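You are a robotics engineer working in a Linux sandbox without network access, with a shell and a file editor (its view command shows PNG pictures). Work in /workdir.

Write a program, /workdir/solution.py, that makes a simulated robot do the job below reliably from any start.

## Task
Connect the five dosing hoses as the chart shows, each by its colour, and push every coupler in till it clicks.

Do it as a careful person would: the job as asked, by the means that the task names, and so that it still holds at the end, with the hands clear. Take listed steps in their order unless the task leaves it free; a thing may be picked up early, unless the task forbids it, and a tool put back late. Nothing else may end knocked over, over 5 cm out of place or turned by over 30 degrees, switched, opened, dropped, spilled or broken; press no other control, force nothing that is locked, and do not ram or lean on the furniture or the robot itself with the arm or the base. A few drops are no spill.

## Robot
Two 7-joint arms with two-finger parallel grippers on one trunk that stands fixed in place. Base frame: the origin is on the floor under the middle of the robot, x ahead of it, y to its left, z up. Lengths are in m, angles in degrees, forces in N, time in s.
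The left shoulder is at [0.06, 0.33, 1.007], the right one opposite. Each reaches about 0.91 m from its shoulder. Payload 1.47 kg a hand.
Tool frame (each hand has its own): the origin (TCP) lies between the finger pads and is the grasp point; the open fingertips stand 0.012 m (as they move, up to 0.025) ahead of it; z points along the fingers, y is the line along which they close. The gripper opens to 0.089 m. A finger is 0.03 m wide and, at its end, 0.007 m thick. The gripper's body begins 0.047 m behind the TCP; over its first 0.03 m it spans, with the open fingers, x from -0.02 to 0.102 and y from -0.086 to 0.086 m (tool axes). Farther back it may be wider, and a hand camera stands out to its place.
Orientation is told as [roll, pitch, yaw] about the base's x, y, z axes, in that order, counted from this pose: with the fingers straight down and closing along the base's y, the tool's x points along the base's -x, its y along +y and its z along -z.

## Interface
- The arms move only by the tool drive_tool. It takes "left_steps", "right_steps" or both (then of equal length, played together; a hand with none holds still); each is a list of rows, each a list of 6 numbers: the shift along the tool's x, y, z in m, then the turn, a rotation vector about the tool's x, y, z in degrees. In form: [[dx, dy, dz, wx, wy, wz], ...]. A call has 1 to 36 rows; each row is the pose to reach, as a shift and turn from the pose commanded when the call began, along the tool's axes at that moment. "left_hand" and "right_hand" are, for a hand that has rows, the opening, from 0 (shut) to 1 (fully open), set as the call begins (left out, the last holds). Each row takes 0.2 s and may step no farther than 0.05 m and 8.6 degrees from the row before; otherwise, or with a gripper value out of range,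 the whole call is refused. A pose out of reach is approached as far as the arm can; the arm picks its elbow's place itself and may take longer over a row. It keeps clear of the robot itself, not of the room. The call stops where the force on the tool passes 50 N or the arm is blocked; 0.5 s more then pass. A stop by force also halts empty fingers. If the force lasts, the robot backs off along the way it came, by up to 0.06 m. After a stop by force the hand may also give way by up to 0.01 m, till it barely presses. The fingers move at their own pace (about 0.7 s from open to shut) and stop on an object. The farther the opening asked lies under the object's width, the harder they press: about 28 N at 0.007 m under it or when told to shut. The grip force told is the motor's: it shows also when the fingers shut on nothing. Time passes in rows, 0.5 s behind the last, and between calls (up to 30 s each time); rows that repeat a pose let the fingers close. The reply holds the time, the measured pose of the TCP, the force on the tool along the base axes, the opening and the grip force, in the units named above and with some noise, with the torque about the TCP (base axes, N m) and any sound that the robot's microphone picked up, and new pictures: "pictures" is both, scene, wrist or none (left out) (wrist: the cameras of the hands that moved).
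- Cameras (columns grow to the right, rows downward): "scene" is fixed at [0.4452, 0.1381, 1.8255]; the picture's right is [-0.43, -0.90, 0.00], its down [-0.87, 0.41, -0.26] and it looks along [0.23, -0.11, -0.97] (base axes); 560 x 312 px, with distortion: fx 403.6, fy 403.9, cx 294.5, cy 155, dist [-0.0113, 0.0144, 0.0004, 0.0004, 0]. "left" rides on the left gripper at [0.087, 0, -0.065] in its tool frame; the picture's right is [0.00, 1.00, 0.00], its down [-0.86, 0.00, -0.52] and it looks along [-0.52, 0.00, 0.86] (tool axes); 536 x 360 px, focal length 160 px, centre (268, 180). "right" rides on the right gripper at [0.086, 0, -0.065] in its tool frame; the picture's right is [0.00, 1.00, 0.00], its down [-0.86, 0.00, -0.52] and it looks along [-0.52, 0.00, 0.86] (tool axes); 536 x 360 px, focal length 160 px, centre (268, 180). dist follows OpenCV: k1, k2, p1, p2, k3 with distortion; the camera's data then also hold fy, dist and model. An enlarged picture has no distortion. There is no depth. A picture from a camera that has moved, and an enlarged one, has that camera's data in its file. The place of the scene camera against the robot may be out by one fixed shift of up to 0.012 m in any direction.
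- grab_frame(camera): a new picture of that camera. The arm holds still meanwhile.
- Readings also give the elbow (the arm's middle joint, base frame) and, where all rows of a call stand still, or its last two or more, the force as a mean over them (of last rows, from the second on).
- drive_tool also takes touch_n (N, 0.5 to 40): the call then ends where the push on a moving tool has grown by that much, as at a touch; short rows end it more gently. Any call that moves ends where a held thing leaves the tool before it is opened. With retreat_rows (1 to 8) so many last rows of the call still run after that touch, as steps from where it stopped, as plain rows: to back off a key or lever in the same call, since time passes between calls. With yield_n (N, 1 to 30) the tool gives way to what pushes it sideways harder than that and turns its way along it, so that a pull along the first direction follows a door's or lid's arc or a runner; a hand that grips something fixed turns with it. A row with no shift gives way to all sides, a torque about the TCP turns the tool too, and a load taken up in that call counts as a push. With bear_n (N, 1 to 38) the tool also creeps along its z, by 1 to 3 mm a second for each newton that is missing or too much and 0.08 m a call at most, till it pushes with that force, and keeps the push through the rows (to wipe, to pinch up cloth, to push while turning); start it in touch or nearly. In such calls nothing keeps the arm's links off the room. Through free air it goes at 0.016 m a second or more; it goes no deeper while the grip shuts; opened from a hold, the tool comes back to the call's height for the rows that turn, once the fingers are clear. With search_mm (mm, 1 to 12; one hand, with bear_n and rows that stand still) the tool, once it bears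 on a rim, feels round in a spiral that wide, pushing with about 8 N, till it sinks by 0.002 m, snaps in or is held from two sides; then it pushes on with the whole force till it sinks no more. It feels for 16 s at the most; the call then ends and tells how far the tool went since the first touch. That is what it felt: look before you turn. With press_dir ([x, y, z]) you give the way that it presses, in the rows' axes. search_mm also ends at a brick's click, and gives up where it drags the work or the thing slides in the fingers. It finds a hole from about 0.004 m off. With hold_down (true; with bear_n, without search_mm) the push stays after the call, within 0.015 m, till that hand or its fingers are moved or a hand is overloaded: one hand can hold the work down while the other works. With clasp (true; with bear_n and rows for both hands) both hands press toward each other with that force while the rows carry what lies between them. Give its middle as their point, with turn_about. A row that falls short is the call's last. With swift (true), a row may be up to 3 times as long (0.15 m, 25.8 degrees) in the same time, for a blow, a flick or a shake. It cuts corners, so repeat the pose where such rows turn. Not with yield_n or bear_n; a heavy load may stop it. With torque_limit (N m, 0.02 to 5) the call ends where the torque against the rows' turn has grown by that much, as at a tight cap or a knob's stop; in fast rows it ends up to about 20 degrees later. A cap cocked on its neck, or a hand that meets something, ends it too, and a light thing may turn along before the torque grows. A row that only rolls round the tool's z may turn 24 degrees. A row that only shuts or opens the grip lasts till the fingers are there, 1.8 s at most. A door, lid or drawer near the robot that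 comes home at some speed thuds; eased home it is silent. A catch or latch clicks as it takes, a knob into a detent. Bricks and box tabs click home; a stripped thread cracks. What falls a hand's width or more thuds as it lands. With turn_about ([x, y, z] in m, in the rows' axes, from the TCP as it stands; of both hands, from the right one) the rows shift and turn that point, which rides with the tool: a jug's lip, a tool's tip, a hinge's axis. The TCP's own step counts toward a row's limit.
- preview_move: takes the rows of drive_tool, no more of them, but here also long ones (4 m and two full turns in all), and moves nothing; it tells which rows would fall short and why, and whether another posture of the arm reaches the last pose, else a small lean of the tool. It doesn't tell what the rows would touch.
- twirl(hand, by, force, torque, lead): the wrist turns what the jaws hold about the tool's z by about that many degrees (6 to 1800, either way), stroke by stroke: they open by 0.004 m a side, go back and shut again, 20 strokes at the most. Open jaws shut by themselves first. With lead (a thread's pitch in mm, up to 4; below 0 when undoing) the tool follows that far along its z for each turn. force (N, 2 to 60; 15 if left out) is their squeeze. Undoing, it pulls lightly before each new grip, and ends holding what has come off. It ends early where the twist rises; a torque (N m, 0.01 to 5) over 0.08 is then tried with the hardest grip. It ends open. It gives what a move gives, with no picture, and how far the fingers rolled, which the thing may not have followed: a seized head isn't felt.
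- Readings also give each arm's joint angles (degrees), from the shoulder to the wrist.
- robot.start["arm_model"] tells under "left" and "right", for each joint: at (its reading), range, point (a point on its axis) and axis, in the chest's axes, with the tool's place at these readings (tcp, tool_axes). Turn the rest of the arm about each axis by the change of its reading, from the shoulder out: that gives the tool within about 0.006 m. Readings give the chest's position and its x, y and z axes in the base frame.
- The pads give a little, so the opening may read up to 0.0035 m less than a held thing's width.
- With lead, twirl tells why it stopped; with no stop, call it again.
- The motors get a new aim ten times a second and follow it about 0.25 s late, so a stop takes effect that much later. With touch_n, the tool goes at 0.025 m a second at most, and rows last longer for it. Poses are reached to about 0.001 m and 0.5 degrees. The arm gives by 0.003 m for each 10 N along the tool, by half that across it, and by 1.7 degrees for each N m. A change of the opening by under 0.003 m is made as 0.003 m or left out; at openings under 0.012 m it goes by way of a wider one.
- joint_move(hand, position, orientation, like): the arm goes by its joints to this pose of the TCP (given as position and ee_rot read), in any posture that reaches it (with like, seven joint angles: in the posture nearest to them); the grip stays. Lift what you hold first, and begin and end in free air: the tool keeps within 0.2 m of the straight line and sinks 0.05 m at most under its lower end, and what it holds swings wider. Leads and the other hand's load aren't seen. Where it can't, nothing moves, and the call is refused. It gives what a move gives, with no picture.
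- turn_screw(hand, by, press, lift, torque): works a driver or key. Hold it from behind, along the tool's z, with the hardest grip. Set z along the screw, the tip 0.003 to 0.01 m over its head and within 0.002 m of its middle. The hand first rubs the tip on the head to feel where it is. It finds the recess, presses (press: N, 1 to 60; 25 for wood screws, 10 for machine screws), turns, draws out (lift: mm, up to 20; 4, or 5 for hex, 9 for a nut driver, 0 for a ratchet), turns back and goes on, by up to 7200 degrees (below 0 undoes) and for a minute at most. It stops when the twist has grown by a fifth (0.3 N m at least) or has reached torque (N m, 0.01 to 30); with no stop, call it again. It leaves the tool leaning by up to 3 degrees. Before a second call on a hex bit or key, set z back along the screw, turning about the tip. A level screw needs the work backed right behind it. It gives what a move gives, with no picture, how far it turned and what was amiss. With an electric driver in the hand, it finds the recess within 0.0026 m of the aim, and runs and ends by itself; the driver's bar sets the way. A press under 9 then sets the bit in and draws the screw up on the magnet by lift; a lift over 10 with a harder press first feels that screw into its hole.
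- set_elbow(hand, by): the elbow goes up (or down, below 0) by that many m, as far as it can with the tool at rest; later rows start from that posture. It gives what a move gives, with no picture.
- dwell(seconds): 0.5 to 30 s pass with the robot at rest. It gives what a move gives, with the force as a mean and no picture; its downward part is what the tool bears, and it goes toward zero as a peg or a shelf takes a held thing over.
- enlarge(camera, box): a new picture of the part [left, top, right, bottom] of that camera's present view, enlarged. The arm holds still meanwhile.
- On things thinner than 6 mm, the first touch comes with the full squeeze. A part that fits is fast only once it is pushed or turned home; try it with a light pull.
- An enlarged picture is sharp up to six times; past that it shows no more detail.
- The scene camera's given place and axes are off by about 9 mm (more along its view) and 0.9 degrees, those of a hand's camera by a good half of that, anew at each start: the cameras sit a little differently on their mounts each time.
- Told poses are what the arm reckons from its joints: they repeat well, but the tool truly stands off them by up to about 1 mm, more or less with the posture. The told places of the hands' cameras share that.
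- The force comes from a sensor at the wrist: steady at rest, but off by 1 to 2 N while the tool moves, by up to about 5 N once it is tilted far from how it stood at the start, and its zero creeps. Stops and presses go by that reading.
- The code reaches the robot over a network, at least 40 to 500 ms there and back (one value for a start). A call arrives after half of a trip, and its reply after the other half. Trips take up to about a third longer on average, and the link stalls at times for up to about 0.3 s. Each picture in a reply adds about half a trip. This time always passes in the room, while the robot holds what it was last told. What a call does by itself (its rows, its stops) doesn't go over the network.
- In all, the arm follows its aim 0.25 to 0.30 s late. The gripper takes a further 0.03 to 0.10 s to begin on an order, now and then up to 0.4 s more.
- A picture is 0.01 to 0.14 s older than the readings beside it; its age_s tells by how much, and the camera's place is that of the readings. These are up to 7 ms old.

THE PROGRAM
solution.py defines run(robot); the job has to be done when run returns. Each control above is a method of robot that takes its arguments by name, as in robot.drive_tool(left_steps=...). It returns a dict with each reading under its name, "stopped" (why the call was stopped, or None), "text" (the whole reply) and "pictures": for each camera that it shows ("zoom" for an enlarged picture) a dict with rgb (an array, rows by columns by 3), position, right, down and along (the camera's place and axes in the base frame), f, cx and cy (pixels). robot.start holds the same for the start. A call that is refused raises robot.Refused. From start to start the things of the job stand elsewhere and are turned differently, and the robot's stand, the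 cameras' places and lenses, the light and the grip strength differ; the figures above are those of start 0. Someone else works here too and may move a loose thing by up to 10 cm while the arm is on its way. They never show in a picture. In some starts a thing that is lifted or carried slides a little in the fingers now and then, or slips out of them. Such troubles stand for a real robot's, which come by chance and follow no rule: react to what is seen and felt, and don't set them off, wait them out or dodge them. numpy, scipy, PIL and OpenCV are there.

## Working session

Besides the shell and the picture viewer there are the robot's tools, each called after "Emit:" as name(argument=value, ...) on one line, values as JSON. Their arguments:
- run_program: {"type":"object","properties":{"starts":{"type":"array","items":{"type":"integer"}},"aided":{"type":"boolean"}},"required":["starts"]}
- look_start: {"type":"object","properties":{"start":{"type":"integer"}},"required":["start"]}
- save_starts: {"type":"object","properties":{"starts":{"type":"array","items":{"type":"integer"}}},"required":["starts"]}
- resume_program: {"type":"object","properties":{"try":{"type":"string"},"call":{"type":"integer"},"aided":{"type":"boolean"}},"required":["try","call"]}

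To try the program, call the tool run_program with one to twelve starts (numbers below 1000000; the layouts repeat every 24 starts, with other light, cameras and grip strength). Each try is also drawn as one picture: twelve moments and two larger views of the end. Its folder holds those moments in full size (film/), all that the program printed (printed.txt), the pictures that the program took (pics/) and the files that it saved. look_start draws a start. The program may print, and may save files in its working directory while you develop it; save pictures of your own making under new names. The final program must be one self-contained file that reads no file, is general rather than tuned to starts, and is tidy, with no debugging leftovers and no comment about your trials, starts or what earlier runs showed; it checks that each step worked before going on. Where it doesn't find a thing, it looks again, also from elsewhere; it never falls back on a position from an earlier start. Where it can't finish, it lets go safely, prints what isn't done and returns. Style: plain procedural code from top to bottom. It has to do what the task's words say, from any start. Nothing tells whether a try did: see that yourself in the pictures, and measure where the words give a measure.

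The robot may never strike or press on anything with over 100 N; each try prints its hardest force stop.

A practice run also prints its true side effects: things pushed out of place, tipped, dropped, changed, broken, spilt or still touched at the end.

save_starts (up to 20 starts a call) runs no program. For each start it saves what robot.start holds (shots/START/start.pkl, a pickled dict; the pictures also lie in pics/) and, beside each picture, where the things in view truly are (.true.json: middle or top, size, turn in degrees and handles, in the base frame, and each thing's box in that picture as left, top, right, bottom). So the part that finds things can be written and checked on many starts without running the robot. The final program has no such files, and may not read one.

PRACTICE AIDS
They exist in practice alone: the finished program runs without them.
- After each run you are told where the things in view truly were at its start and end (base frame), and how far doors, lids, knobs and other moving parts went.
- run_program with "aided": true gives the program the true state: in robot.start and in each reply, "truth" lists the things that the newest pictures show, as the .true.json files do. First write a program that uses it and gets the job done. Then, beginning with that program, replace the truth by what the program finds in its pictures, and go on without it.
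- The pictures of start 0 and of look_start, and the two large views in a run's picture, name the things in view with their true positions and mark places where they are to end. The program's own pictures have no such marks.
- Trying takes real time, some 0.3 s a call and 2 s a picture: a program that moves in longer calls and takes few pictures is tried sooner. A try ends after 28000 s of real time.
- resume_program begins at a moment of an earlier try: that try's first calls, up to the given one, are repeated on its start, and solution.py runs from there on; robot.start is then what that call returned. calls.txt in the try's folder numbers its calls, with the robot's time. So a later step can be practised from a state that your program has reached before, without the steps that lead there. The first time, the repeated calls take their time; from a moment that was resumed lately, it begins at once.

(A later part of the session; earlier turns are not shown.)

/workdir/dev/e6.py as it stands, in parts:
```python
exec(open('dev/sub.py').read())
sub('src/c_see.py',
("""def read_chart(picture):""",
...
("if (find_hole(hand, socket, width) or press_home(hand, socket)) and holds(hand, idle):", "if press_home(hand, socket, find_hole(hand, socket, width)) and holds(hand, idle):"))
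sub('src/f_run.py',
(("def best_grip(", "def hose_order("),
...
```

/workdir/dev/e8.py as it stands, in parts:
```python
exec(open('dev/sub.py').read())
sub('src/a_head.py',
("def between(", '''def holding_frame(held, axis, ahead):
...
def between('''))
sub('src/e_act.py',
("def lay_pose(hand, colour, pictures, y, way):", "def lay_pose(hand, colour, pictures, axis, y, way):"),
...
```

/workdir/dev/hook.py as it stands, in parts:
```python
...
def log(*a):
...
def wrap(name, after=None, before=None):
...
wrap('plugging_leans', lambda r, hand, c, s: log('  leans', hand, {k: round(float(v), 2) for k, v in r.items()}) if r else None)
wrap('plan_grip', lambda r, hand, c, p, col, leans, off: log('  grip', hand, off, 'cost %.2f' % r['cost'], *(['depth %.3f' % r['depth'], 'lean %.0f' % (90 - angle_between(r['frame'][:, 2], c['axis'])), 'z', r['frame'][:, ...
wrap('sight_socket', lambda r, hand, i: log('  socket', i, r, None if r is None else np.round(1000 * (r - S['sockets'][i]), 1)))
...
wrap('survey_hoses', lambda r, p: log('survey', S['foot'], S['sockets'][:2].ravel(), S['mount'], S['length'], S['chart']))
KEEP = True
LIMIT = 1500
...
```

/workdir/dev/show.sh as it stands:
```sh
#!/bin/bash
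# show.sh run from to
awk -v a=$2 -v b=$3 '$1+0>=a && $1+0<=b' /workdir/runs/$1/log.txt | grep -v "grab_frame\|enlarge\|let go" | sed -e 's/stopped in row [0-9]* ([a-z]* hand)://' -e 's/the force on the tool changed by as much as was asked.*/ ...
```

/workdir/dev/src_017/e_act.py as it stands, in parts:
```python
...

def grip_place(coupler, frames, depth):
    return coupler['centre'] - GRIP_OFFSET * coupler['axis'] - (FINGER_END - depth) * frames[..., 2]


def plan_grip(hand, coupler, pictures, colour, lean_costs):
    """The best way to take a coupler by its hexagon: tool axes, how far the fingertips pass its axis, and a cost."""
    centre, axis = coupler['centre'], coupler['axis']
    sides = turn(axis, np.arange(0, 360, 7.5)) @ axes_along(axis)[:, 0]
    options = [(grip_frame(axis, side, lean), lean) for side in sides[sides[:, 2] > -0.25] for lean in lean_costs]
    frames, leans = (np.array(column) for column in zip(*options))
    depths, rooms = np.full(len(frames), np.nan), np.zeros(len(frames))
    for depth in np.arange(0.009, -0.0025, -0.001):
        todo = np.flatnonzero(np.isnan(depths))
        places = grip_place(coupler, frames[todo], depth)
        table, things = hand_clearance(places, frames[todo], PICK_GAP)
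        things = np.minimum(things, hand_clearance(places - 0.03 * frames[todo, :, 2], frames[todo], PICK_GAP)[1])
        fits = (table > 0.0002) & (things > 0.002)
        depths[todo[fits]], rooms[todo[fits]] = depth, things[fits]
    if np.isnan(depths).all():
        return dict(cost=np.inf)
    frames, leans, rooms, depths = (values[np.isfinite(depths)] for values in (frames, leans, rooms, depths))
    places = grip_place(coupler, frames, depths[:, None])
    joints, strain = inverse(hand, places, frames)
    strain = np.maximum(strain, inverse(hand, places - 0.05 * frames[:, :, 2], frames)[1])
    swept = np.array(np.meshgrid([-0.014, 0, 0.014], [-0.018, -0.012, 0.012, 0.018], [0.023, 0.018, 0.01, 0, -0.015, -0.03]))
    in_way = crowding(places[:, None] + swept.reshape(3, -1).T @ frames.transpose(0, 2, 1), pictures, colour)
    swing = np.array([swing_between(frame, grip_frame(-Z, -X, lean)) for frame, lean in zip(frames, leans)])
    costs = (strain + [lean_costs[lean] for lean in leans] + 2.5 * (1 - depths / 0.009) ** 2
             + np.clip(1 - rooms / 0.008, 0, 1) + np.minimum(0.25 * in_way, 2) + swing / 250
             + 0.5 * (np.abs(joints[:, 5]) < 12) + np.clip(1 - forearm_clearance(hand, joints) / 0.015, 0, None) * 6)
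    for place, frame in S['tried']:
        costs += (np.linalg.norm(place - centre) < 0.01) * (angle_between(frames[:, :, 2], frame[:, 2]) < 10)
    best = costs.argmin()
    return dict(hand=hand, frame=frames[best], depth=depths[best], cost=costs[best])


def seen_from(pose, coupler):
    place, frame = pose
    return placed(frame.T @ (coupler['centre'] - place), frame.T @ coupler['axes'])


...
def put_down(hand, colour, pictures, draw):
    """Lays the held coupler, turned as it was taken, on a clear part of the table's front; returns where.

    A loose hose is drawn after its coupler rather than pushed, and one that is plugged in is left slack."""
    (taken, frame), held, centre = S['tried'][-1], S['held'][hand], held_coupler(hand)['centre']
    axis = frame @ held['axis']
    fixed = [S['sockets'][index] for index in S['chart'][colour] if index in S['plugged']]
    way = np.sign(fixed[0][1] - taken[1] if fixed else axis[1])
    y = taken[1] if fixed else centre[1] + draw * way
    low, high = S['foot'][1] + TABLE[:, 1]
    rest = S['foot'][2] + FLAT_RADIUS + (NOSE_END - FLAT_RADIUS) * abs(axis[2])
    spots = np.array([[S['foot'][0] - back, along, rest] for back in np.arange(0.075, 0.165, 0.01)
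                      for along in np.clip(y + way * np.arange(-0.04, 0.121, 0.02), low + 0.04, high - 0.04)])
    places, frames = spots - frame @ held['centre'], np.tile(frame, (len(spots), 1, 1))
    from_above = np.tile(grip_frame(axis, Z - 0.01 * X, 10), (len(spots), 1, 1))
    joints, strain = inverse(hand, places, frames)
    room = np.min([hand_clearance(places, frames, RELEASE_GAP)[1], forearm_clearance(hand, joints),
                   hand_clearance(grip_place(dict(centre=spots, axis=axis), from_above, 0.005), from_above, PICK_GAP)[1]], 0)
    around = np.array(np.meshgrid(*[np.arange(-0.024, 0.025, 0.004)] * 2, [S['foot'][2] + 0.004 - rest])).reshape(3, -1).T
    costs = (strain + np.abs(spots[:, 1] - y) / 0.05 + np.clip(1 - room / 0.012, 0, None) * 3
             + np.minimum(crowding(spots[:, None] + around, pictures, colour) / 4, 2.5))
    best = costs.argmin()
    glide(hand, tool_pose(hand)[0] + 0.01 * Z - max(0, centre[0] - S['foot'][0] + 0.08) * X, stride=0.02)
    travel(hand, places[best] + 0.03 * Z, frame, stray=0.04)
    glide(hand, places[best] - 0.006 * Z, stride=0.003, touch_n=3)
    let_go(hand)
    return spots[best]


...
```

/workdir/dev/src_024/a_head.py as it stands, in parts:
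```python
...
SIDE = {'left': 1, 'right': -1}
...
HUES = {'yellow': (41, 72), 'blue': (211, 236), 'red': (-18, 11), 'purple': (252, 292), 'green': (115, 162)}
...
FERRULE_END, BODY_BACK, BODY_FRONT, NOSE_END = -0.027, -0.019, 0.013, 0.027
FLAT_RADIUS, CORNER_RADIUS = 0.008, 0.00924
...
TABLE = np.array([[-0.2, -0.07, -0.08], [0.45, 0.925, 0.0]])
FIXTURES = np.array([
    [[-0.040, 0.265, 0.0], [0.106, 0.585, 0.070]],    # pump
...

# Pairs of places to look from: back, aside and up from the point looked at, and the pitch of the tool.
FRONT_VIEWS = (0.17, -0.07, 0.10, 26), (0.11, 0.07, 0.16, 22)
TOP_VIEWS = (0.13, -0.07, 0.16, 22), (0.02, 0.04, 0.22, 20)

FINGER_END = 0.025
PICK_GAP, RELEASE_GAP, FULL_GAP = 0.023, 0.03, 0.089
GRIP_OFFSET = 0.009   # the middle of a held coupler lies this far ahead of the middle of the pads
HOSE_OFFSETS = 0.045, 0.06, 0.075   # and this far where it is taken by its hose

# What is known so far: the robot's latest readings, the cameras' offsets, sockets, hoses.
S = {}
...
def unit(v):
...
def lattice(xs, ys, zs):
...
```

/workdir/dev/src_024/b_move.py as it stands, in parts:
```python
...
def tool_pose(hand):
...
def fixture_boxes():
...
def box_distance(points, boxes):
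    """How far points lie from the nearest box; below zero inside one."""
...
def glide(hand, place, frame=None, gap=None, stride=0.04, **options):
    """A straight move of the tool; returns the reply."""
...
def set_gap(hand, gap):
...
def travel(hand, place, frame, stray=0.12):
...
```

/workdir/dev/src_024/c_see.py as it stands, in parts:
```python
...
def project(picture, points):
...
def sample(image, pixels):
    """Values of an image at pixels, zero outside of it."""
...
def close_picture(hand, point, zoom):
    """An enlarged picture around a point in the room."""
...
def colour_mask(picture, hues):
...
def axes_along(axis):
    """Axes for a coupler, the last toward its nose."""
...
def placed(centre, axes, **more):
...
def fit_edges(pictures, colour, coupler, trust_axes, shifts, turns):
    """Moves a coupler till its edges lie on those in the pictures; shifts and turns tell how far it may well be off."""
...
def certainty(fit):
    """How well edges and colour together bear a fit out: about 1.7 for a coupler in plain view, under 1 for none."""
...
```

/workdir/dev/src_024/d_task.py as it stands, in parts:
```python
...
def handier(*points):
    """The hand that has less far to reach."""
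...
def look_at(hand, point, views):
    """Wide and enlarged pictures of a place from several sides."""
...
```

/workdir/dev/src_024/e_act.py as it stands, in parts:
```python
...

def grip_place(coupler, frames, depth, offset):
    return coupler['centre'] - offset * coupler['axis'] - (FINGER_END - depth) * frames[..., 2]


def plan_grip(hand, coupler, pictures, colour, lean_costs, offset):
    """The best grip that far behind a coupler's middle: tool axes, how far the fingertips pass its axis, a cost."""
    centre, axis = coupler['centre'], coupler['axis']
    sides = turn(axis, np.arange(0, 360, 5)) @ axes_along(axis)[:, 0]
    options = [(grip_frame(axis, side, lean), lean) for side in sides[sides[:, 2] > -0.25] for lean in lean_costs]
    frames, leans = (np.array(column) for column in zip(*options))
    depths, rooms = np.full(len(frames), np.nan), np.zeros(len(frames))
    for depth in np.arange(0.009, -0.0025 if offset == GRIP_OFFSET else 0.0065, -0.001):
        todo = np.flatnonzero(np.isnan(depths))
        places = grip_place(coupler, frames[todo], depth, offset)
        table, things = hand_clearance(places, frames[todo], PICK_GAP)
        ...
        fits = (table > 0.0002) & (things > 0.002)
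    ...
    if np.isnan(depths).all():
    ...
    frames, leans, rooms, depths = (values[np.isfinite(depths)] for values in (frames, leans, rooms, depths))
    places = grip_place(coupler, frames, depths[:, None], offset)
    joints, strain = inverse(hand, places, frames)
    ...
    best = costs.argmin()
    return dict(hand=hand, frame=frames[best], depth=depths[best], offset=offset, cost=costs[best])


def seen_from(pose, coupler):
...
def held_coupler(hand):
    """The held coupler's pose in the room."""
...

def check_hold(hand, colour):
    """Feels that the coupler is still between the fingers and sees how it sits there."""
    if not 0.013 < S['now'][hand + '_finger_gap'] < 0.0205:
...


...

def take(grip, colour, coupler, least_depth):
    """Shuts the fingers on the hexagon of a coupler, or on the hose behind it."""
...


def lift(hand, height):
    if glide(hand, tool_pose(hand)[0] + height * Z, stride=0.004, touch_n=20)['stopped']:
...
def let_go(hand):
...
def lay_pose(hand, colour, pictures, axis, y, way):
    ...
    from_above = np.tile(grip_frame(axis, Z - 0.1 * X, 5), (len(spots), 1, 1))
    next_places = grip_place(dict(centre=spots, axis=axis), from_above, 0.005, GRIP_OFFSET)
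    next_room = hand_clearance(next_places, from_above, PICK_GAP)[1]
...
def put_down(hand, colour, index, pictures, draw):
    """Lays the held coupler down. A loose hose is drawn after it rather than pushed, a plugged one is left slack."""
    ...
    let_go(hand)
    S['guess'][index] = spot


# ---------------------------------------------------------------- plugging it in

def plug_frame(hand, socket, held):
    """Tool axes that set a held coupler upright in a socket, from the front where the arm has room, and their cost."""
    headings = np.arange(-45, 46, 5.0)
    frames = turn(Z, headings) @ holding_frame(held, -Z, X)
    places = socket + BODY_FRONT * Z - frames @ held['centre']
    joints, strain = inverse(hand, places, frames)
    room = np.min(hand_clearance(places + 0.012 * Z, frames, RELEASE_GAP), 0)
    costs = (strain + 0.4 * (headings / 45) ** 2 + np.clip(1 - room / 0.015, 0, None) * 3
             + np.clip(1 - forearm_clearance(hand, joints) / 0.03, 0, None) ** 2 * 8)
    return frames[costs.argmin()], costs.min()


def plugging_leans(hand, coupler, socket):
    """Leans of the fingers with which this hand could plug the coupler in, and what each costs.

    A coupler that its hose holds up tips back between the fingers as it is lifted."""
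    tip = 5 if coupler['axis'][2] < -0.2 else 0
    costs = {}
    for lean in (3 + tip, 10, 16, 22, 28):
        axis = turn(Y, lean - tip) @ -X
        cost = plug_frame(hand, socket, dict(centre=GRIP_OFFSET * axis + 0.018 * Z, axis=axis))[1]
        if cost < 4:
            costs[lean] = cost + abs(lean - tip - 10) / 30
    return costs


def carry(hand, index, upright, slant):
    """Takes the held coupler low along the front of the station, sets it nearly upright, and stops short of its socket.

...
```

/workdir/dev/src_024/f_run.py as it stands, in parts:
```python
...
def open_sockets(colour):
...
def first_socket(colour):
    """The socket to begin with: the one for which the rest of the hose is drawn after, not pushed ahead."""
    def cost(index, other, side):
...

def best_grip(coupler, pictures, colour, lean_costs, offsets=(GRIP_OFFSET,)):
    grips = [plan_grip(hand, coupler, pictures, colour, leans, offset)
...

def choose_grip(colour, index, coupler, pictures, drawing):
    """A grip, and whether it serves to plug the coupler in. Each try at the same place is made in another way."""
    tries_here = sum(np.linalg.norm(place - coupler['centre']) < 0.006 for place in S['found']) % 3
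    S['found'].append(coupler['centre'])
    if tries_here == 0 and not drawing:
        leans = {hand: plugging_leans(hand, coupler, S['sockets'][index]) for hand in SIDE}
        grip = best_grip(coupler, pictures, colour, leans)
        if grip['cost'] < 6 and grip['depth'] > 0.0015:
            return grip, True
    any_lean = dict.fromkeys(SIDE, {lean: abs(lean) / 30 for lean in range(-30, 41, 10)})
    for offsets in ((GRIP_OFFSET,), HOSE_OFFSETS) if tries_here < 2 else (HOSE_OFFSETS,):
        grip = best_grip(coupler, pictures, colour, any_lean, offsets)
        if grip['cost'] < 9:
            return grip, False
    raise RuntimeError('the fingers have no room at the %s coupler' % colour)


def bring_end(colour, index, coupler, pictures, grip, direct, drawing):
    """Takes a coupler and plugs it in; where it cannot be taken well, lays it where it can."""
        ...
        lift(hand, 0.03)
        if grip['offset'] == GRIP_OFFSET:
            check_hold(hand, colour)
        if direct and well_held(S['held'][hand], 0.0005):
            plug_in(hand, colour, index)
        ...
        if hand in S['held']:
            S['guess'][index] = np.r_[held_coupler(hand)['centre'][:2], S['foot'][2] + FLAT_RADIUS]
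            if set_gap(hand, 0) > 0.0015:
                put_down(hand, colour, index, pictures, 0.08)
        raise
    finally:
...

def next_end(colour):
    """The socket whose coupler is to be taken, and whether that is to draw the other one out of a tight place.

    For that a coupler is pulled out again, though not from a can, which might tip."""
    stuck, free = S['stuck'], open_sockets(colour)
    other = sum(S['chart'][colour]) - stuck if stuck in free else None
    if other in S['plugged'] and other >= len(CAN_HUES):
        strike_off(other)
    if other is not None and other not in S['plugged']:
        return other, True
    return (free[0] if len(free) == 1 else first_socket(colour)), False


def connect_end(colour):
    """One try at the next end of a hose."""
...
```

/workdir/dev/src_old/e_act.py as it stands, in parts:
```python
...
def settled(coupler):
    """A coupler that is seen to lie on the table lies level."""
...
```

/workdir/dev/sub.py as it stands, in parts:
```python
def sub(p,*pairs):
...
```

```bash
cd /workdir && cat > dev/e80.py <<'E'
exec(open('/workdir/dev/sub.py').read())
sub('src/a_head.py',
("""HOSE_OFFSETS = 0.045, 0.06, 0.075   # and this far where it is taken by its hose
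""", """ANY_LEAN = {lean: abs(lean) / 30 for lean in range(-30, 41, 10)}   # leans of the fingers, and what each costs
"""),
("# Pairs of places to look from", "# Places to look from"),
("""TOP_VIEWS = (0.13, -0.07, 0.16, 22), (0.02, 0.04, 0.22, 20)
""", """TOP_VIEWS = (0.13, -0.07, 0.16, 22), (0.02, 0.04, 0.22, 20)
BOW_VIEWS = (0.2, 0.08, 0.06, 76), (0.12, -0.1, 0.22, 40), (0.08, 0.08, 0.25, 32)
"""))
open('src/c_see.py','a').write('''

def hose_places(pictures, colour, start):
    """Places where every picture shows a thin line of this colour, each with the line's way onward from a start."""
    points = S['foot'] + lattice(*(np.arange(low, high, 0.004) for low, high in ((-0.2, 0.13), (-0.1, 0.95), (0, 0.3))))
    for picture in pictures:
        lines = cv2.morphologyEx(colour_mask(picture, HUES[colour]).astype(np.uint8), cv2.MORPH_TOPHAT, np.ones((9, 9)))
        points = points[sample(lines, project(picture, points)) > 0.3]
    points, places = points[box_distance(points, fixture_boxes()) > 0.004], []
    for point in points:
        near = points[np.linalg.norm(points - point, axis=1) < 0.02]
        if len(near) > 8 and all(np.linalg.norm(point - place['centre']) > 0.02 for place in places):
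            _, spreads, (way, _, _) = np.linalg.svd(near - near.mean(0), full_matrices=False)
            if spreads[0] > max(2.5 * spreads[1], 0.009 * np.sqrt(len(near))):
                places.append(placed(near.mean(0), axes_along(way * np.copysign(1, way @ (point - start)))))
    return places
''')
sub('src/e_act.py',
("""def grip_place(coupler, frames, depth, offset):
    return coupler['centre'] - offset * coupler['axis']""", """def grip_place(coupler, frames, depth):
    return coupler['centre'] - GRIP_OFFSET * coupler['axis']"""),
('''lean_costs, offset):
    """The best grip that far behind a coupler's middle: tool axes, how far the fingertips pass its axis, a cost."""''',
'''lean_costs):
    """This hand's best grip on a coupler or a place of a hose: tool axes, how far the fingertips pass it, a cost."""'''),
("-0.0025 if offset == GRIP_OFFSET else 0.0065", "-0.0025"),
("frames[todo], depth, offset)", "frames[todo], depth)"),
("depths[:, None], offset)", "depths[:, None])"),
("""depth=depths[best], offset=offset, cost=costs[best])
""", """depth=depths[best], cost=costs[best])


def best_grip(coupler, pictures, colour, lean_costs):
    grips = [plan_grip(hand, coupler, pictures, colour, leans) for hand, leans in lean_costs.items() if leans]
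    return min(grips, key=lambda grip: grip['cost'], default=dict(cost=np.inf))
"""),
(("def take(grip", "def lift("), '''def approach(grip, coupler):
    hand, frame = grip['hand'], grip['frame']
    S['tried'].append((coupler['centre'], frame))
    use(hand)
    if abs(S['now'][hand + '_finger_gap'] - PICK_GAP) > 0.002:
        set_gap(hand, PICK_GAP)
    travel(hand, grip_place(coupler, frame, grip['depth']) - 0.05 * frame[:, 2], frame)


def shut_on(grip, coupler, least_depth, least_gap):
    """Feels the open fingers forward to both sides of a coupler or a hose, and shuts them."""
    hand, frame = grip['hand'], grip['frame']
    ready, place = tool_pose(hand)[0], grip_place(coupler, frame, grip['depth'])
    glide(hand, place - 0.022 * frame[:, 2], frame)
    glide(hand, place + 0.002 * frame[:, 2], frame, stride=0.003, touch_n=3)
    if grip['depth'] + (tool_pose(hand)[0] - place) @ frame[:, 2] < least_depth:
        glide(hand, ready)
        raise RuntimeError('the fingers met something beside it')
    if not least_gap < set_gap(hand, 0) < 0.0205:
        let_go(hand)
        raise RuntimeError('the fingers missed it')


def take(grip, colour, coupler, least_depth):
    """Takes a coupler by its hexagon, after a last look at it."""
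    hand = grip['hand']
    approach(grip, coupler)
    picture = close_picture(hand, coupler['centre'], 3)
    coupler = settled(fit_edges([picture], colour, coupler, np.eye(3), [0.001, 0.001, 0.0005], [1, 1, 1]))
    if certainty(coupler) < 1.15:
        raise RuntimeError('the %s coupler no longer lies where it was' % colour)
    shut_on(grip, coupler, least_depth, 0.014)
    S['held'][hand] = seen_from(tool_pose(hand), coupler)
    S['held'][hand]['centre'][1] = 0


'''),
("from_above, 0.005, GRIP_OFFSET)", "from_above, 0.005)"),
("""    S['guess'][index] = spot

""", '''    S['guess'][index] = spot


def draw_out(colour, index):
    """Takes a half plugged hose by its bow, lifts the free end from where it is wedged or hidden, lays it in front."""
    start, length = S['sockets'][sum(S['chart'][colour]) - index] + 0.04 * Z, S['length'][colour]
    middle = np.array([S['foot'][0], (start[1] + S['guess'][index][1]) / 2, S['foot'][2] + 0.12])
    pictures = look_at(handier(middle), middle, BOW_VIEWS)[0]
    places = [dict(place, span=np.linalg.norm(place['centre'] - start)) for place in hose_places(pictures, colour, start)]
    places = sorted((place for place in places if 0.08 < place['span'] < length), key=lambda place: -place['span'])[:8]
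    options = [(best_grip(place, pictures, colour, dict.fromkeys(SIDE, ANY_LEAN)), place) for place in places]
    options = [(grip, place) for grip, place in options if grip['cost'] < 6]
    if not options:
        raise RuntimeError('no place to take the hose by was found')
    grip, place = min(options, key=lambda option: option[0]['cost'] - 15 * option[1]['span'])
    hand, span, way = grip['hand'], place['span'], unit(place['centre'] - start)
    low, high = S['foot'][1] + TABLE[:, 1] + [0.04, -0.07]
    spot = np.array([S['foot'][0] - 0.12, np.clip(start[1] + np.copysign(0.75 * length, way[1]), low, high), S['foot'][2]])
    swing = Rot.align_vectors([unit((spot - start) * [1, 1, 0])], [unit(way * [1, 1, 0])])[0].as_matrix()
    raised, lowered = 0.9 * span * unit(way + 0.6 * Z), span * unit(spot + (length - span) / 2 * Z - start)
    approach(grip, place)
    shut_on(grip, place, 0.004, 0.0015)
    pinched = grip['frame'].T @ (place['centre'] - tool_pose(hand)[0])
    try:
        for offset, frame in ((raised, grip['frame']), (swing @ raised, swing @ grip['frame']), (lowered, None)):
            frame = tool_pose(hand)[1] if frame is None else frame
            if glide(hand, start + offset - frame @ pinched, frame, stride=0.005, touch_n=6)['stopped']:
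                raise RuntimeError('the hose is caught')
        S['guess'][index] = spot
    finally:
        let_go(hand)

'''))
sub('src/f_run.py',
(("def best_grip(", "def bring_end("), '''def choose_grip(colour, index, coupler, pictures, drawing):
    """A grip, and whether it serves to plug the coupler in. Each try at the same place is made in another way."""
    tries_here = sum(np.linalg.norm(place - coupler['centre']) < 0.006 for place in S['found']) % 3
    S['found'].append(coupler['centre'])
    if tries_here == 0 and not drawing:
        leans = {hand: plugging_leans(hand, coupler, S['sockets'][index]) for hand in SIDE}
        grip = best_grip(coupler, pictures, colour, leans)
        if grip['cost'] < 6 and grip['depth'] > 0.0015:
            return grip, True
    grip = best_grip(coupler, pictures, colour, dict.fromkeys(SIDE, ANY_LEAN))
    if tries_here == 2 or grip['cost'] > 9:
        raise RuntimeError('the fingers have no room at the %s coupler' % colour)
    return grip, False


'''),
("""        if grip['offset'] == GRIP_OFFSET:
            check_hold(hand, colour)
""", """        check_hold(hand, colour)
"""),
(("def next_end(", "def connect_end("), '''def next_end(colour):
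    """The socket whose coupler is to be taken, and whether that is to draw the other one out of a tight place."""
    free, stuck, S['stuck'] = open_sockets(colour), S['stuck'], None
    if len(free) == 1:
        if stuck in free:
            draw_out(colour, stuck)
        return free[0], False
    return (sum(free) - stuck, True) if stuck in free else (first_socket(colour), False)


'''))
E
python3 dev/e80.py && python3 - <<'E'
exec(open('/workdir/dev/sub.py').read())
sub('/workdir/dev/hook.py',("lambda r, hand, c, p, col, leans, off: log('  grip', hand, off, 'cost","lambda r, hand, c, p, col, leans: log('  grip', hand, c['centre'].round(3), 'cost"),
("KEEP = True","wrap('hose_places', lambda r, p, c, s: log('  hose places', len(r), [q['centre'].round(3).tolist() for q in r]))\nwrap('draw_out', lambda r, c, i: log('  drawn out', S['guess'][i]), lambda c, i: log('=== DRAW', c, i))\nKEEP = True"))
E
grep -n offset src/e_act.py src/f_run.py; python3 dev/res.py 024_start75 249.8 "S['stuck'] = 4
connect_hose('blue')"
```

```text
src/e_act.py:208:        for offset, frame in ((raised, grip['frame']), (swing @ raised, swing @ grip['frame']), (lowered, None)):
src/e_act.py:210:            if glide(hand, start + offset - frame @ pinched, frame, stride=0.005, touch_n=6)['stopped']:
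```

Emit:
resume_program(try="024_start75", call=164, aided=true)

```text
start 75: the program ran to its end; ended at 370 s after 54 calls; force stops 0; side effects: none; picture: runs/031_start75/film.png
truly, at the start (base frame, m): blue dosing hose middle [0.646, 0.041, 0.744]; blue coupler middle [0.61, 0.301, 0.748], turned 11.0 degrees; blue coupler middle [0.68, -0.219, 0.748], turned 161.0 degrees; green dosing hose middle [0.664, -0.189, 0.744]; green coupler middle [0.653, -0.041, 0.748], turned 52.0 degrees; green coupler middle [0.675, -0.337, 0.748], turned 31.0 degrees; red dosing hose middle [0.572, -0.107, 0.744]; red coupler middle [0.584, 0.106, 0.748], turned 1.0 degrees; red coupler middle [0.562, -0.32, 0.748], turned -2.0 degrees; yellow dosing hose middle [0.635, 0.274, 0.744]; yellow coupler middle [0.615, 0.505, 0.748], turned 24.0 degrees; yellow coupler middle [0.671, 0.043, 0.748], turned 59.0 degrees; purple dosing hose middle [0.565, 0.363, 0.744]; purple coupler middle [0.563, 0.535, 0.748], turned -16.0 degrees; purple coupler middle [0.568, 0.19, 0.748], turned -15.0 degrees
truly, at the end (base frame, m): blue dosing hose middle [0.74, 0.194, 0.98]; blue coupler middle [0.75, 0.363, 0.909], turned -15.0 degrees; blue coupler middle [0.727, 0.066, 0.823], turned 124.0 degrees; green dosing hose middle [0.735, -0.265, 0.891]; green coupler middle [0.73, -0.228, 0.798], turned 35.0 degrees; green coupler middle [0.73, -0.315, 0.823], turned -179.0 degrees; red dosing hose middle [0.572, -0.107, 0.744]; red coupler middle [0.584, 0.106, 0.748], turned 1.0 degrees; red coupler middle [0.562, -0.32, 0.748], turned -2.0 degrees; yellow dosing hose middle [0.635, 0.274, 0.744]; yellow coupler middle [0.615, 0.505, 0.748], turned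 29.0 degrees; yellow coupler middle [0.671, 0.043, 0.748], turned 78.0 degrees; purple dosing hose middle [0.565, 0.363, 0.744]; purple coupler middle [0.563, 0.535, 0.748], turned -16.0 degrees; purple coupler middle [0.568, 0.19, 0.748], turned -15.0 degrees; cutlery polisher stop button middle [0.564, 0.72, 0.77], slid to -0.0 (shut 0.0, open 0.004)
truly, parts that move: cutlery polisher stop button slides from 0 (shut) to 4 (open) mm: -0 at the start, -0 to -0 on the way, -0 at the end
{9: 'green', 8: 'green', 1: 'blue', 4: 'blue'}
```

```bash
cd /workdir && dev/show.sh 031_start75 0 345 | cut -c1-170
```

```text
 257.8 === END blue [1, 8, 9] [[0.61, 0.301, 0.748], [0.675, -0.012, 0.751]]
 257.8 === DRAW blue 4
 257.8 #3 joint l [0.5164, 0.0871, 0.8858] [ 28 10 -1 153 -2 -34 2] dq 1 F [-0.3, 0.0, -0.1] gap 0.03 
 260.7 #4 drive l [0.5301, 0.2553, 0.9201] [ 18 24 -9 160 0 -80 4] F [-0.4, -0.3, 0.1] gap 0.03 
 264.0 #7 joint l [0.6098, 0.0754, 1.0802] [ 21 -1 4 117 0 24 0] dq 3 F [-0.2, 0.4, 0.1] gap 0.03 
 267.9 #10 joint l [0.6494, 0.2565, 1.1096] [ 12 -1 -5 108 0 41 0] dq 4 F [-1.0, 0.4, -0.6] gap 0.03 
 269.5 hose places 24 [[0.68, 0.025, 0.765], [0.684, 0.084, 0.81], [0.687, 0.097, 0.823], [0.691, 0.112, 0.839], [0.694, 0.13, 0.854], [0.697, 0.146, 0.868], [0.701, 0.16
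 269.5 grip left [0.68 0.025 0.765] cost inf
 269.5 grip right [0.68 0.025 0.765] cost inf
 269.5 grip left [0.684 0.084 0.81 ] cost 1.92 depth 0.005 lean 10 z [ 0.91 -0.09 -0.41]
 269.5 grip right [0.684 0.084 0.81 ] cost 2.34 depth 0.004 lean 0 z [ 0.96 0.02 -0.29]
 269.5 grip left [0.687 0.097 0.823] cost 0.97 depth 0.009 lean 0 z [ 0.53 0.53 -0.66]
 269.5 grip right [0.687 0.097 0.823] cost 0.44 depth 0.009 lean -0 z [ 0.61 0.49 -0.63]
 269.5 grip left [0.691 0.112 0.839] cost 0.32 depth 0.009 lean 0 z [ 0.98 -0.05 -0.18]
 269.5 grip right [0.691 0.112 0.839] cost 0.26 depth 0.009 lean -0 z [ 0.63 0.47 -0.62]
 269.5 grip left [0.694 0.13 0.854] cost 0.32 depth 0.009 lean 0 z [ 0.99 -0.08 -0.14]
 269.5 grip right [0.694 0.13 0.854] cost 0.38 depth 0.009 lean 0 z [ 0.44 0.48 -0.76]
 269.5 grip left [0.697 0.146 0.868] cost 0.27 depth 0.009 lean 0 z [ 0.99 -0.1 -0.12]
 269.5 grip right [0.697 0.146 0.868] cost 0.43 depth 0.009 lean 0 z [ 0.75 0.38 -0.55]
 269.5 grip left [0.701 0.162 0.883] cost 0.22 depth 0.009 lean 0 z [ 0.98 -0.13 -0.13]
 269.5 grip right [0.701 0.162 0.883] cost 0.47 depth 0.009 lean 0 z [ 0.41 0.58 -0.7 ]
 269.5 grip left [0.689 0.173 1.012] cost 0.39 depth 0.009 lean 0 z [ 0.96 -0.28 -0. ]
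 269.5 grip right [0.689 0.173 1.012] cost 0.99 depth 0.009 lean -0 z [ 0.9 -0.29 -0.34]
 269.5 #13 joint l [0.3797, 0.5209, 1.0599] [-30 -33 -1 136 0 62 0] dq 0 F [-0.4, 0.3, 0.0] gap 0.03 
 287.9 #14 drive r {'right_hand': 0.26} [0.3808, -0.5198, 1.0603] [-30 -33 0 136 0 62 0] F [-0.3, 0.5, -0.3] gap 0.0228 
 289.9 #15 joint r [0.5151, -0.2245, 0.9654] [ 10 -16 4 145 -5 23 -13] dq 0 F [-0.4, 0.4, -0.6] gap 0.0228 
 291.6 #16 joint r [0.6489, 0.0711, 0.8704] [ 26 38 5 109 -16 -17 -21] dq 5 F [0.2, -0.1, -0.5] gap 0.0228 
 293.5 #17 drive r [0.6644, 0.0849, 0.8528] [ 27 43 5 103 -15 -17 -21] F [0.2, 0.5, -0.3] gap 0.0228 
 294.5 #18 drive r {'touch_n': 3} [0.6804, 0.097, 0.8379] [ 28 48 5 96 -15 -15 -21] F [-0.2, 0.7, -0.8] gap 0.0228 
 296.9 #19 drive r {'right_hand': 0.0} [0.6809, 0.0968, 0.8383] [ 28 48 5 96 -15 -15 -21] F [0.1, 0.5, -0.4] gap 0.0048 
 298.6 #20 drive r {'touch_n': 6} [0.6842, 0.1106, 1.0115] [ 23 32 14 92 -9 6 -27] F [-0.2, 1.1, -1.2] gap 0.0048 
 306.3 #21 drive r {'touch_n': 6} [0.6491, 0.1226, 1.012] [ 46 27 -11 98 -16 4 -5] F [-0.1, 0.4, -0.9] gap 0.0048 
 308.6 #22 drive r {'touch_n': 6} [0.6382, 0.0989, 0.8727] [ 52 40 -21 107 -14 -16 0] F [-0.2, 0.4, -0.4] gap 0.0048 
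 315.0 #23 drive r {'right_hand': 0.34} [0.6382, 0.0988, 0.8728] [ 52 40 -21 107 -14 -16 0] F [-0.3, 0.4, -0.3] gap 0.03 
 316.2 #24 drive r [0.6115, 0.0829, 0.903] [ 57 32 -24 115 -14 -16 -1] F [0.0, 0.7, -0.5] gap 0.03 
 317.6 drawn out [0.6097 0.0066 0.7401]
 317.6 #25 joint r [0.4956, -0.219, 0.9811] [ 26 -23 -12 149 -7 23 -1] dq 0 F [-0.3, 0.6, -0.3] gap 0.03 
 319.5 #26 joint r [0.3798, -0.5202, 1.0603] [-31 -33 0 136 0 62 0] dq 0 F [-0.5, 0.2, -0.5] gap 0.03 
 321.6 #27 joint l [0.4096, 0.2285, 0.9491] [ 16 -35 0 159 0 34 0] dq 0 F [0.2, 0.1, 0.3] gap 0.03 
 323.4 #28 joint l [0.4398, -0.063, 0.8395] [ 46 14 0 134 0 6 0] dq 0 F [-0.2, 0.0, -0.2] gap 0.03 
 326.0 #31 joint l [0.4991, 0.0763, 0.9] [ 36 0 -6 137 0 20 -1] dq 6 F [0.0, 0.0, 0.0] gap 0.03 
 328.2 spots blue 1 [[0.621, 0.012, 0.755]]
 328.2 measure blue [0.6201 0.0098 0.7504] [-0.51 -0.81 -0.29] edges 20 match 0.88 err [-1.9 -0.2 -0.6] tilt 73/72
 328.2 leans left {8: 0.67, 10: 0.32, 16: 0.1, 22: 0.31, 28: 0.51}
 328.2 leans right {8: 0.73, 10: 0.48, 16: 0.19, 22: 0.38, 28: 0.59}
 328.2 grip left [0.62 0.01 0.75] cost 0.44 depth 0.009 lean 16 z [ 0.15 -0.08 -0.99]
 328.2 grip right [0.62 0.01 0.75] cost 0.54 depth 0.009 lean 16 z [ 0.08 -0.03 -1. ]
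 328.2 #34 drive l {'left_hand': 0.26} [0.4997, 0.077, 0.8998] [ 36 0 -6 137 1 20 -1] F [0.0, -0.1, -0.1] gap 0.0228 
 333.4 #35 joint l [0.6151, 0.0222, 0.8179] [30 35 -1 96 1 39 83] dq 0 F [-0.2, 0.1, 0.0] gap 0.0228 
 335.9 refit moved [ 0.6 -0.3 -0.4] turned 0.7 edges 37 match 0.87 err [-1.4 -0.5 -1. ] tilt 73/72
 335.9 #37 drive l [0.6197, 0.0198, 0.7906] [30 39 -1 95 1 37 84] F [0.1, 0.1, 0.1] gap 0.0228 
 337.3 #38 drive l {'touch_n': 3} [0.6229, 0.0181, 0.7663] [30 42 -1 95 1 34 83] F [0.0, -0.2, 0.2] gap 0.0228 
 339.7 #39 drive l {'left_hand': 0.0} [0.6229, 0.0182, 0.7663] [30 42 -1 95 1 34 83] F [0.1, 0.0, -0.1] gap 0.0181 
 340.9 #40 drive l {'touch_n': 20} [0.6233, 0.0177, 0.7961] [30 39 -1 94 1 37 83] F [-0.2, -0.5, -0.3] gap 0.0181 
 343.1 held [-0.0101 -0.0002 0.0178] lean 16.3 moved [-1.3 -0.2 1.4] short 0.0062 edges 30 match 0.79 err [-2. -1.9 -2.7] tilt 73/73
 343.1 #42 joint l [0.612, 0.1283, 0.8679] [ 40 25 -7 133 42 -32 2] dq 0 F [0.1, -0.3, -0.5] gap 0.0181 
```

```bash
cd /workdir && cat > dev/e81.py <<'E'
exec(open('/workdir/dev/sub.py').read())
sub('src/a_head.py',
("(0.2, 0.08, 0.06, 76), (0.12, -0.1, 0.22, 40), (0.08, 0.08, 0.25, 32)", "(0.2, 0.08, 0.06, 76), (0.16, -0.08, 0.18, 48), (0.07, 0.05, 0.26, 28)"))
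sub('src/c_see.py',
('''"""Places where every picture shows a thin line of this colour, each with the line's way onward from a start."""''',
 '''"""Places where every picture shows a thin line of this colour, with its way from a start; the farthest first."""'''),
("""way @ (point - start)))))
    return places
""", """way @ (point - start)))))
    return sorted(places, key=lambda place: -np.linalg.norm(place['centre'] - start))
"""))
sub('src/e_act.py',
(("def draw_out(", "\n# ---------------------------------------------------------------- plugging"), '''def grip_on_bow(colour, start, guess):
    """A grip on a hose far from its plugged end, at a place not yet tried, and that place."""
    middle = np.array([S['foot'][0], (start[1] + guess[1]) / 2, S['foot'][2] + 0.12])
    pictures = look_at(handier(middle), middle, BOW_VIEWS)[0]
    for place in hose_places(pictures, colour, start):
        fresh = all(np.linalg.norm(place['centre'] - tried) > 0.015 for tried, _ in S['tried'])
        if fresh and 0.08 < np.linalg.norm(place['centre'] - start) < S['length'][colour]:
            grip = best_grip(place, pictures, colour, dict.fromkeys(SIDE, ANY_LEAN))
            if grip['cost'] < 2.5:
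                return grip, place
    raise RuntimeError('no place to take the hose by was found')


def draw_out(colour, index):
    """Takes a half plugged hose by its bow, lifts the free end from where it is wedged or hidden, lays it in front."""
    start, length = S['sockets'][sum(S['chart'][colour]) - index] + 0.04 * Z, S['length'][colour]
    grip, place = grip_on_bow(colour, start, S['guess'][index])
    hand, span, way = grip['hand'], np.linalg.norm(place['centre'] - start), unit(place['centre'] - start)
    spot = S['foot'] + [-0.12, np.clip(start[1] - S['foot'][1] + np.copysign(0.75 * length, way[1]), *LAYING_RANGE), 0]
    swing = Rot.align_vectors([unit((spot - start) * [1, 1, 0])], [unit(way * [1, 1, 0])])[0].as_matrix()
    raised, lowered = 0.9 * span * unit(way + 0.6 * Z), span * unit(spot + (length - span) / 2 * Z - start)
    approach(grip, place)
    shut_on(grip, place, 0.003, 0.0015)
    frame, behind = grip['frame'], tool_pose(hand)[0] - place['centre']
    legs = (raised + behind, frame), (swing @ (raised + behind), swing @ frame), (lowered + swing @ behind, None)
    try:
        if not any(glide(hand, start + offset, axes, stride=0.005, touch_n=6)['stopped'] for offset, axes in legs):
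            S['guess'][index] = spot
    finally:
        let_go(hand)

'''),
("S['foot'][1] + TABLE[:, 1] + [0.04, -0.07]", "S['foot'][1] + LAYING_RANGE"))
sub('src/a_head.py',
("""FIXTURES = np.array([""", """LAYING_RANGE = TABLE[:, 1] + [0.04, -0.07]
FIXTURES = np.array([
""".rstrip('\n')))
sub('src/f_run.py',
("""            S['guess'][index] = np.r_[held_coupler(hand)['centre'][:2], S['foot'][2] + FLAT_RADIUS]
            if set_gap(hand, 0) > 0.0015:
                put_down(hand, colour, index, pictures, 0.08)
""", """            S['guess'][index] = below = np.r_[held_coupler(hand)['centre'][:2], S['foot'][2] + FLAT_RADIUS]
            empty = set_gap(hand, 0) < 0.0015
            put_down(hand, colour, index, pictures, 0.08)   # even then, as the hose may hang over a finger
            if empty:
                S['guess'][index] = below
"""))
E
python3 dev/e81.py; cat > dev/drop.py <<'E'


# test only: lets the coupler fall at chosen moments
import random as _random
_set_nose, _carry = set_nose, carry
DROPPED = {}
def _drop(hand, where):
    rng = S.setdefault('rng', _random.Random(int(1e4 * abs(S['foot'][1])) + int(1e5 * abs(S['mount']['left'][0]))))
    key = (S['colour'], len(open_sockets(S['colour'])), where)
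    if key not in DROPPED and sum(DROPPED.values()) < 4:
        DROPPED[key] = rng.random() < (0.3 if S['colour'] in ('blue', 'yellow') else 0.12)
        if DROPPED[key]:
            log('!!! TEST DROP', key, held_coupler(hand)['centre'])
            set_gap(hand, 0.026); set_gap(hand, 0)
            raise RuntimeError('test drop')
def set_nose(hand, socket):
    idle = _set_nose(hand, socket + 0.008 * Z) if False else None
    held = S['held'][hand]
    key = (S['colour'], len(open_sockets(S['colour'])), 'socket')
    if key not in DROPPED:
        frame, tip = plug_frame(hand, socket, held)[0], held['centre'] + NOSE_END * held['axis']
        glide(hand, socket - frame @ tip + [-0.005, 0, 0.012], frame, stride=0.02)
        _drop(hand, 'socket')
    return _set_nose(hand, socket)
def carry(hand, *a):
    _carry(hand, *a)
    _drop(hand, 'stop')
LIMIT = 2200
E
dev/mk.sh dev/hook.py dev/drop.py; awk 'length>120' src/*.py
```

```text
(no output)
```

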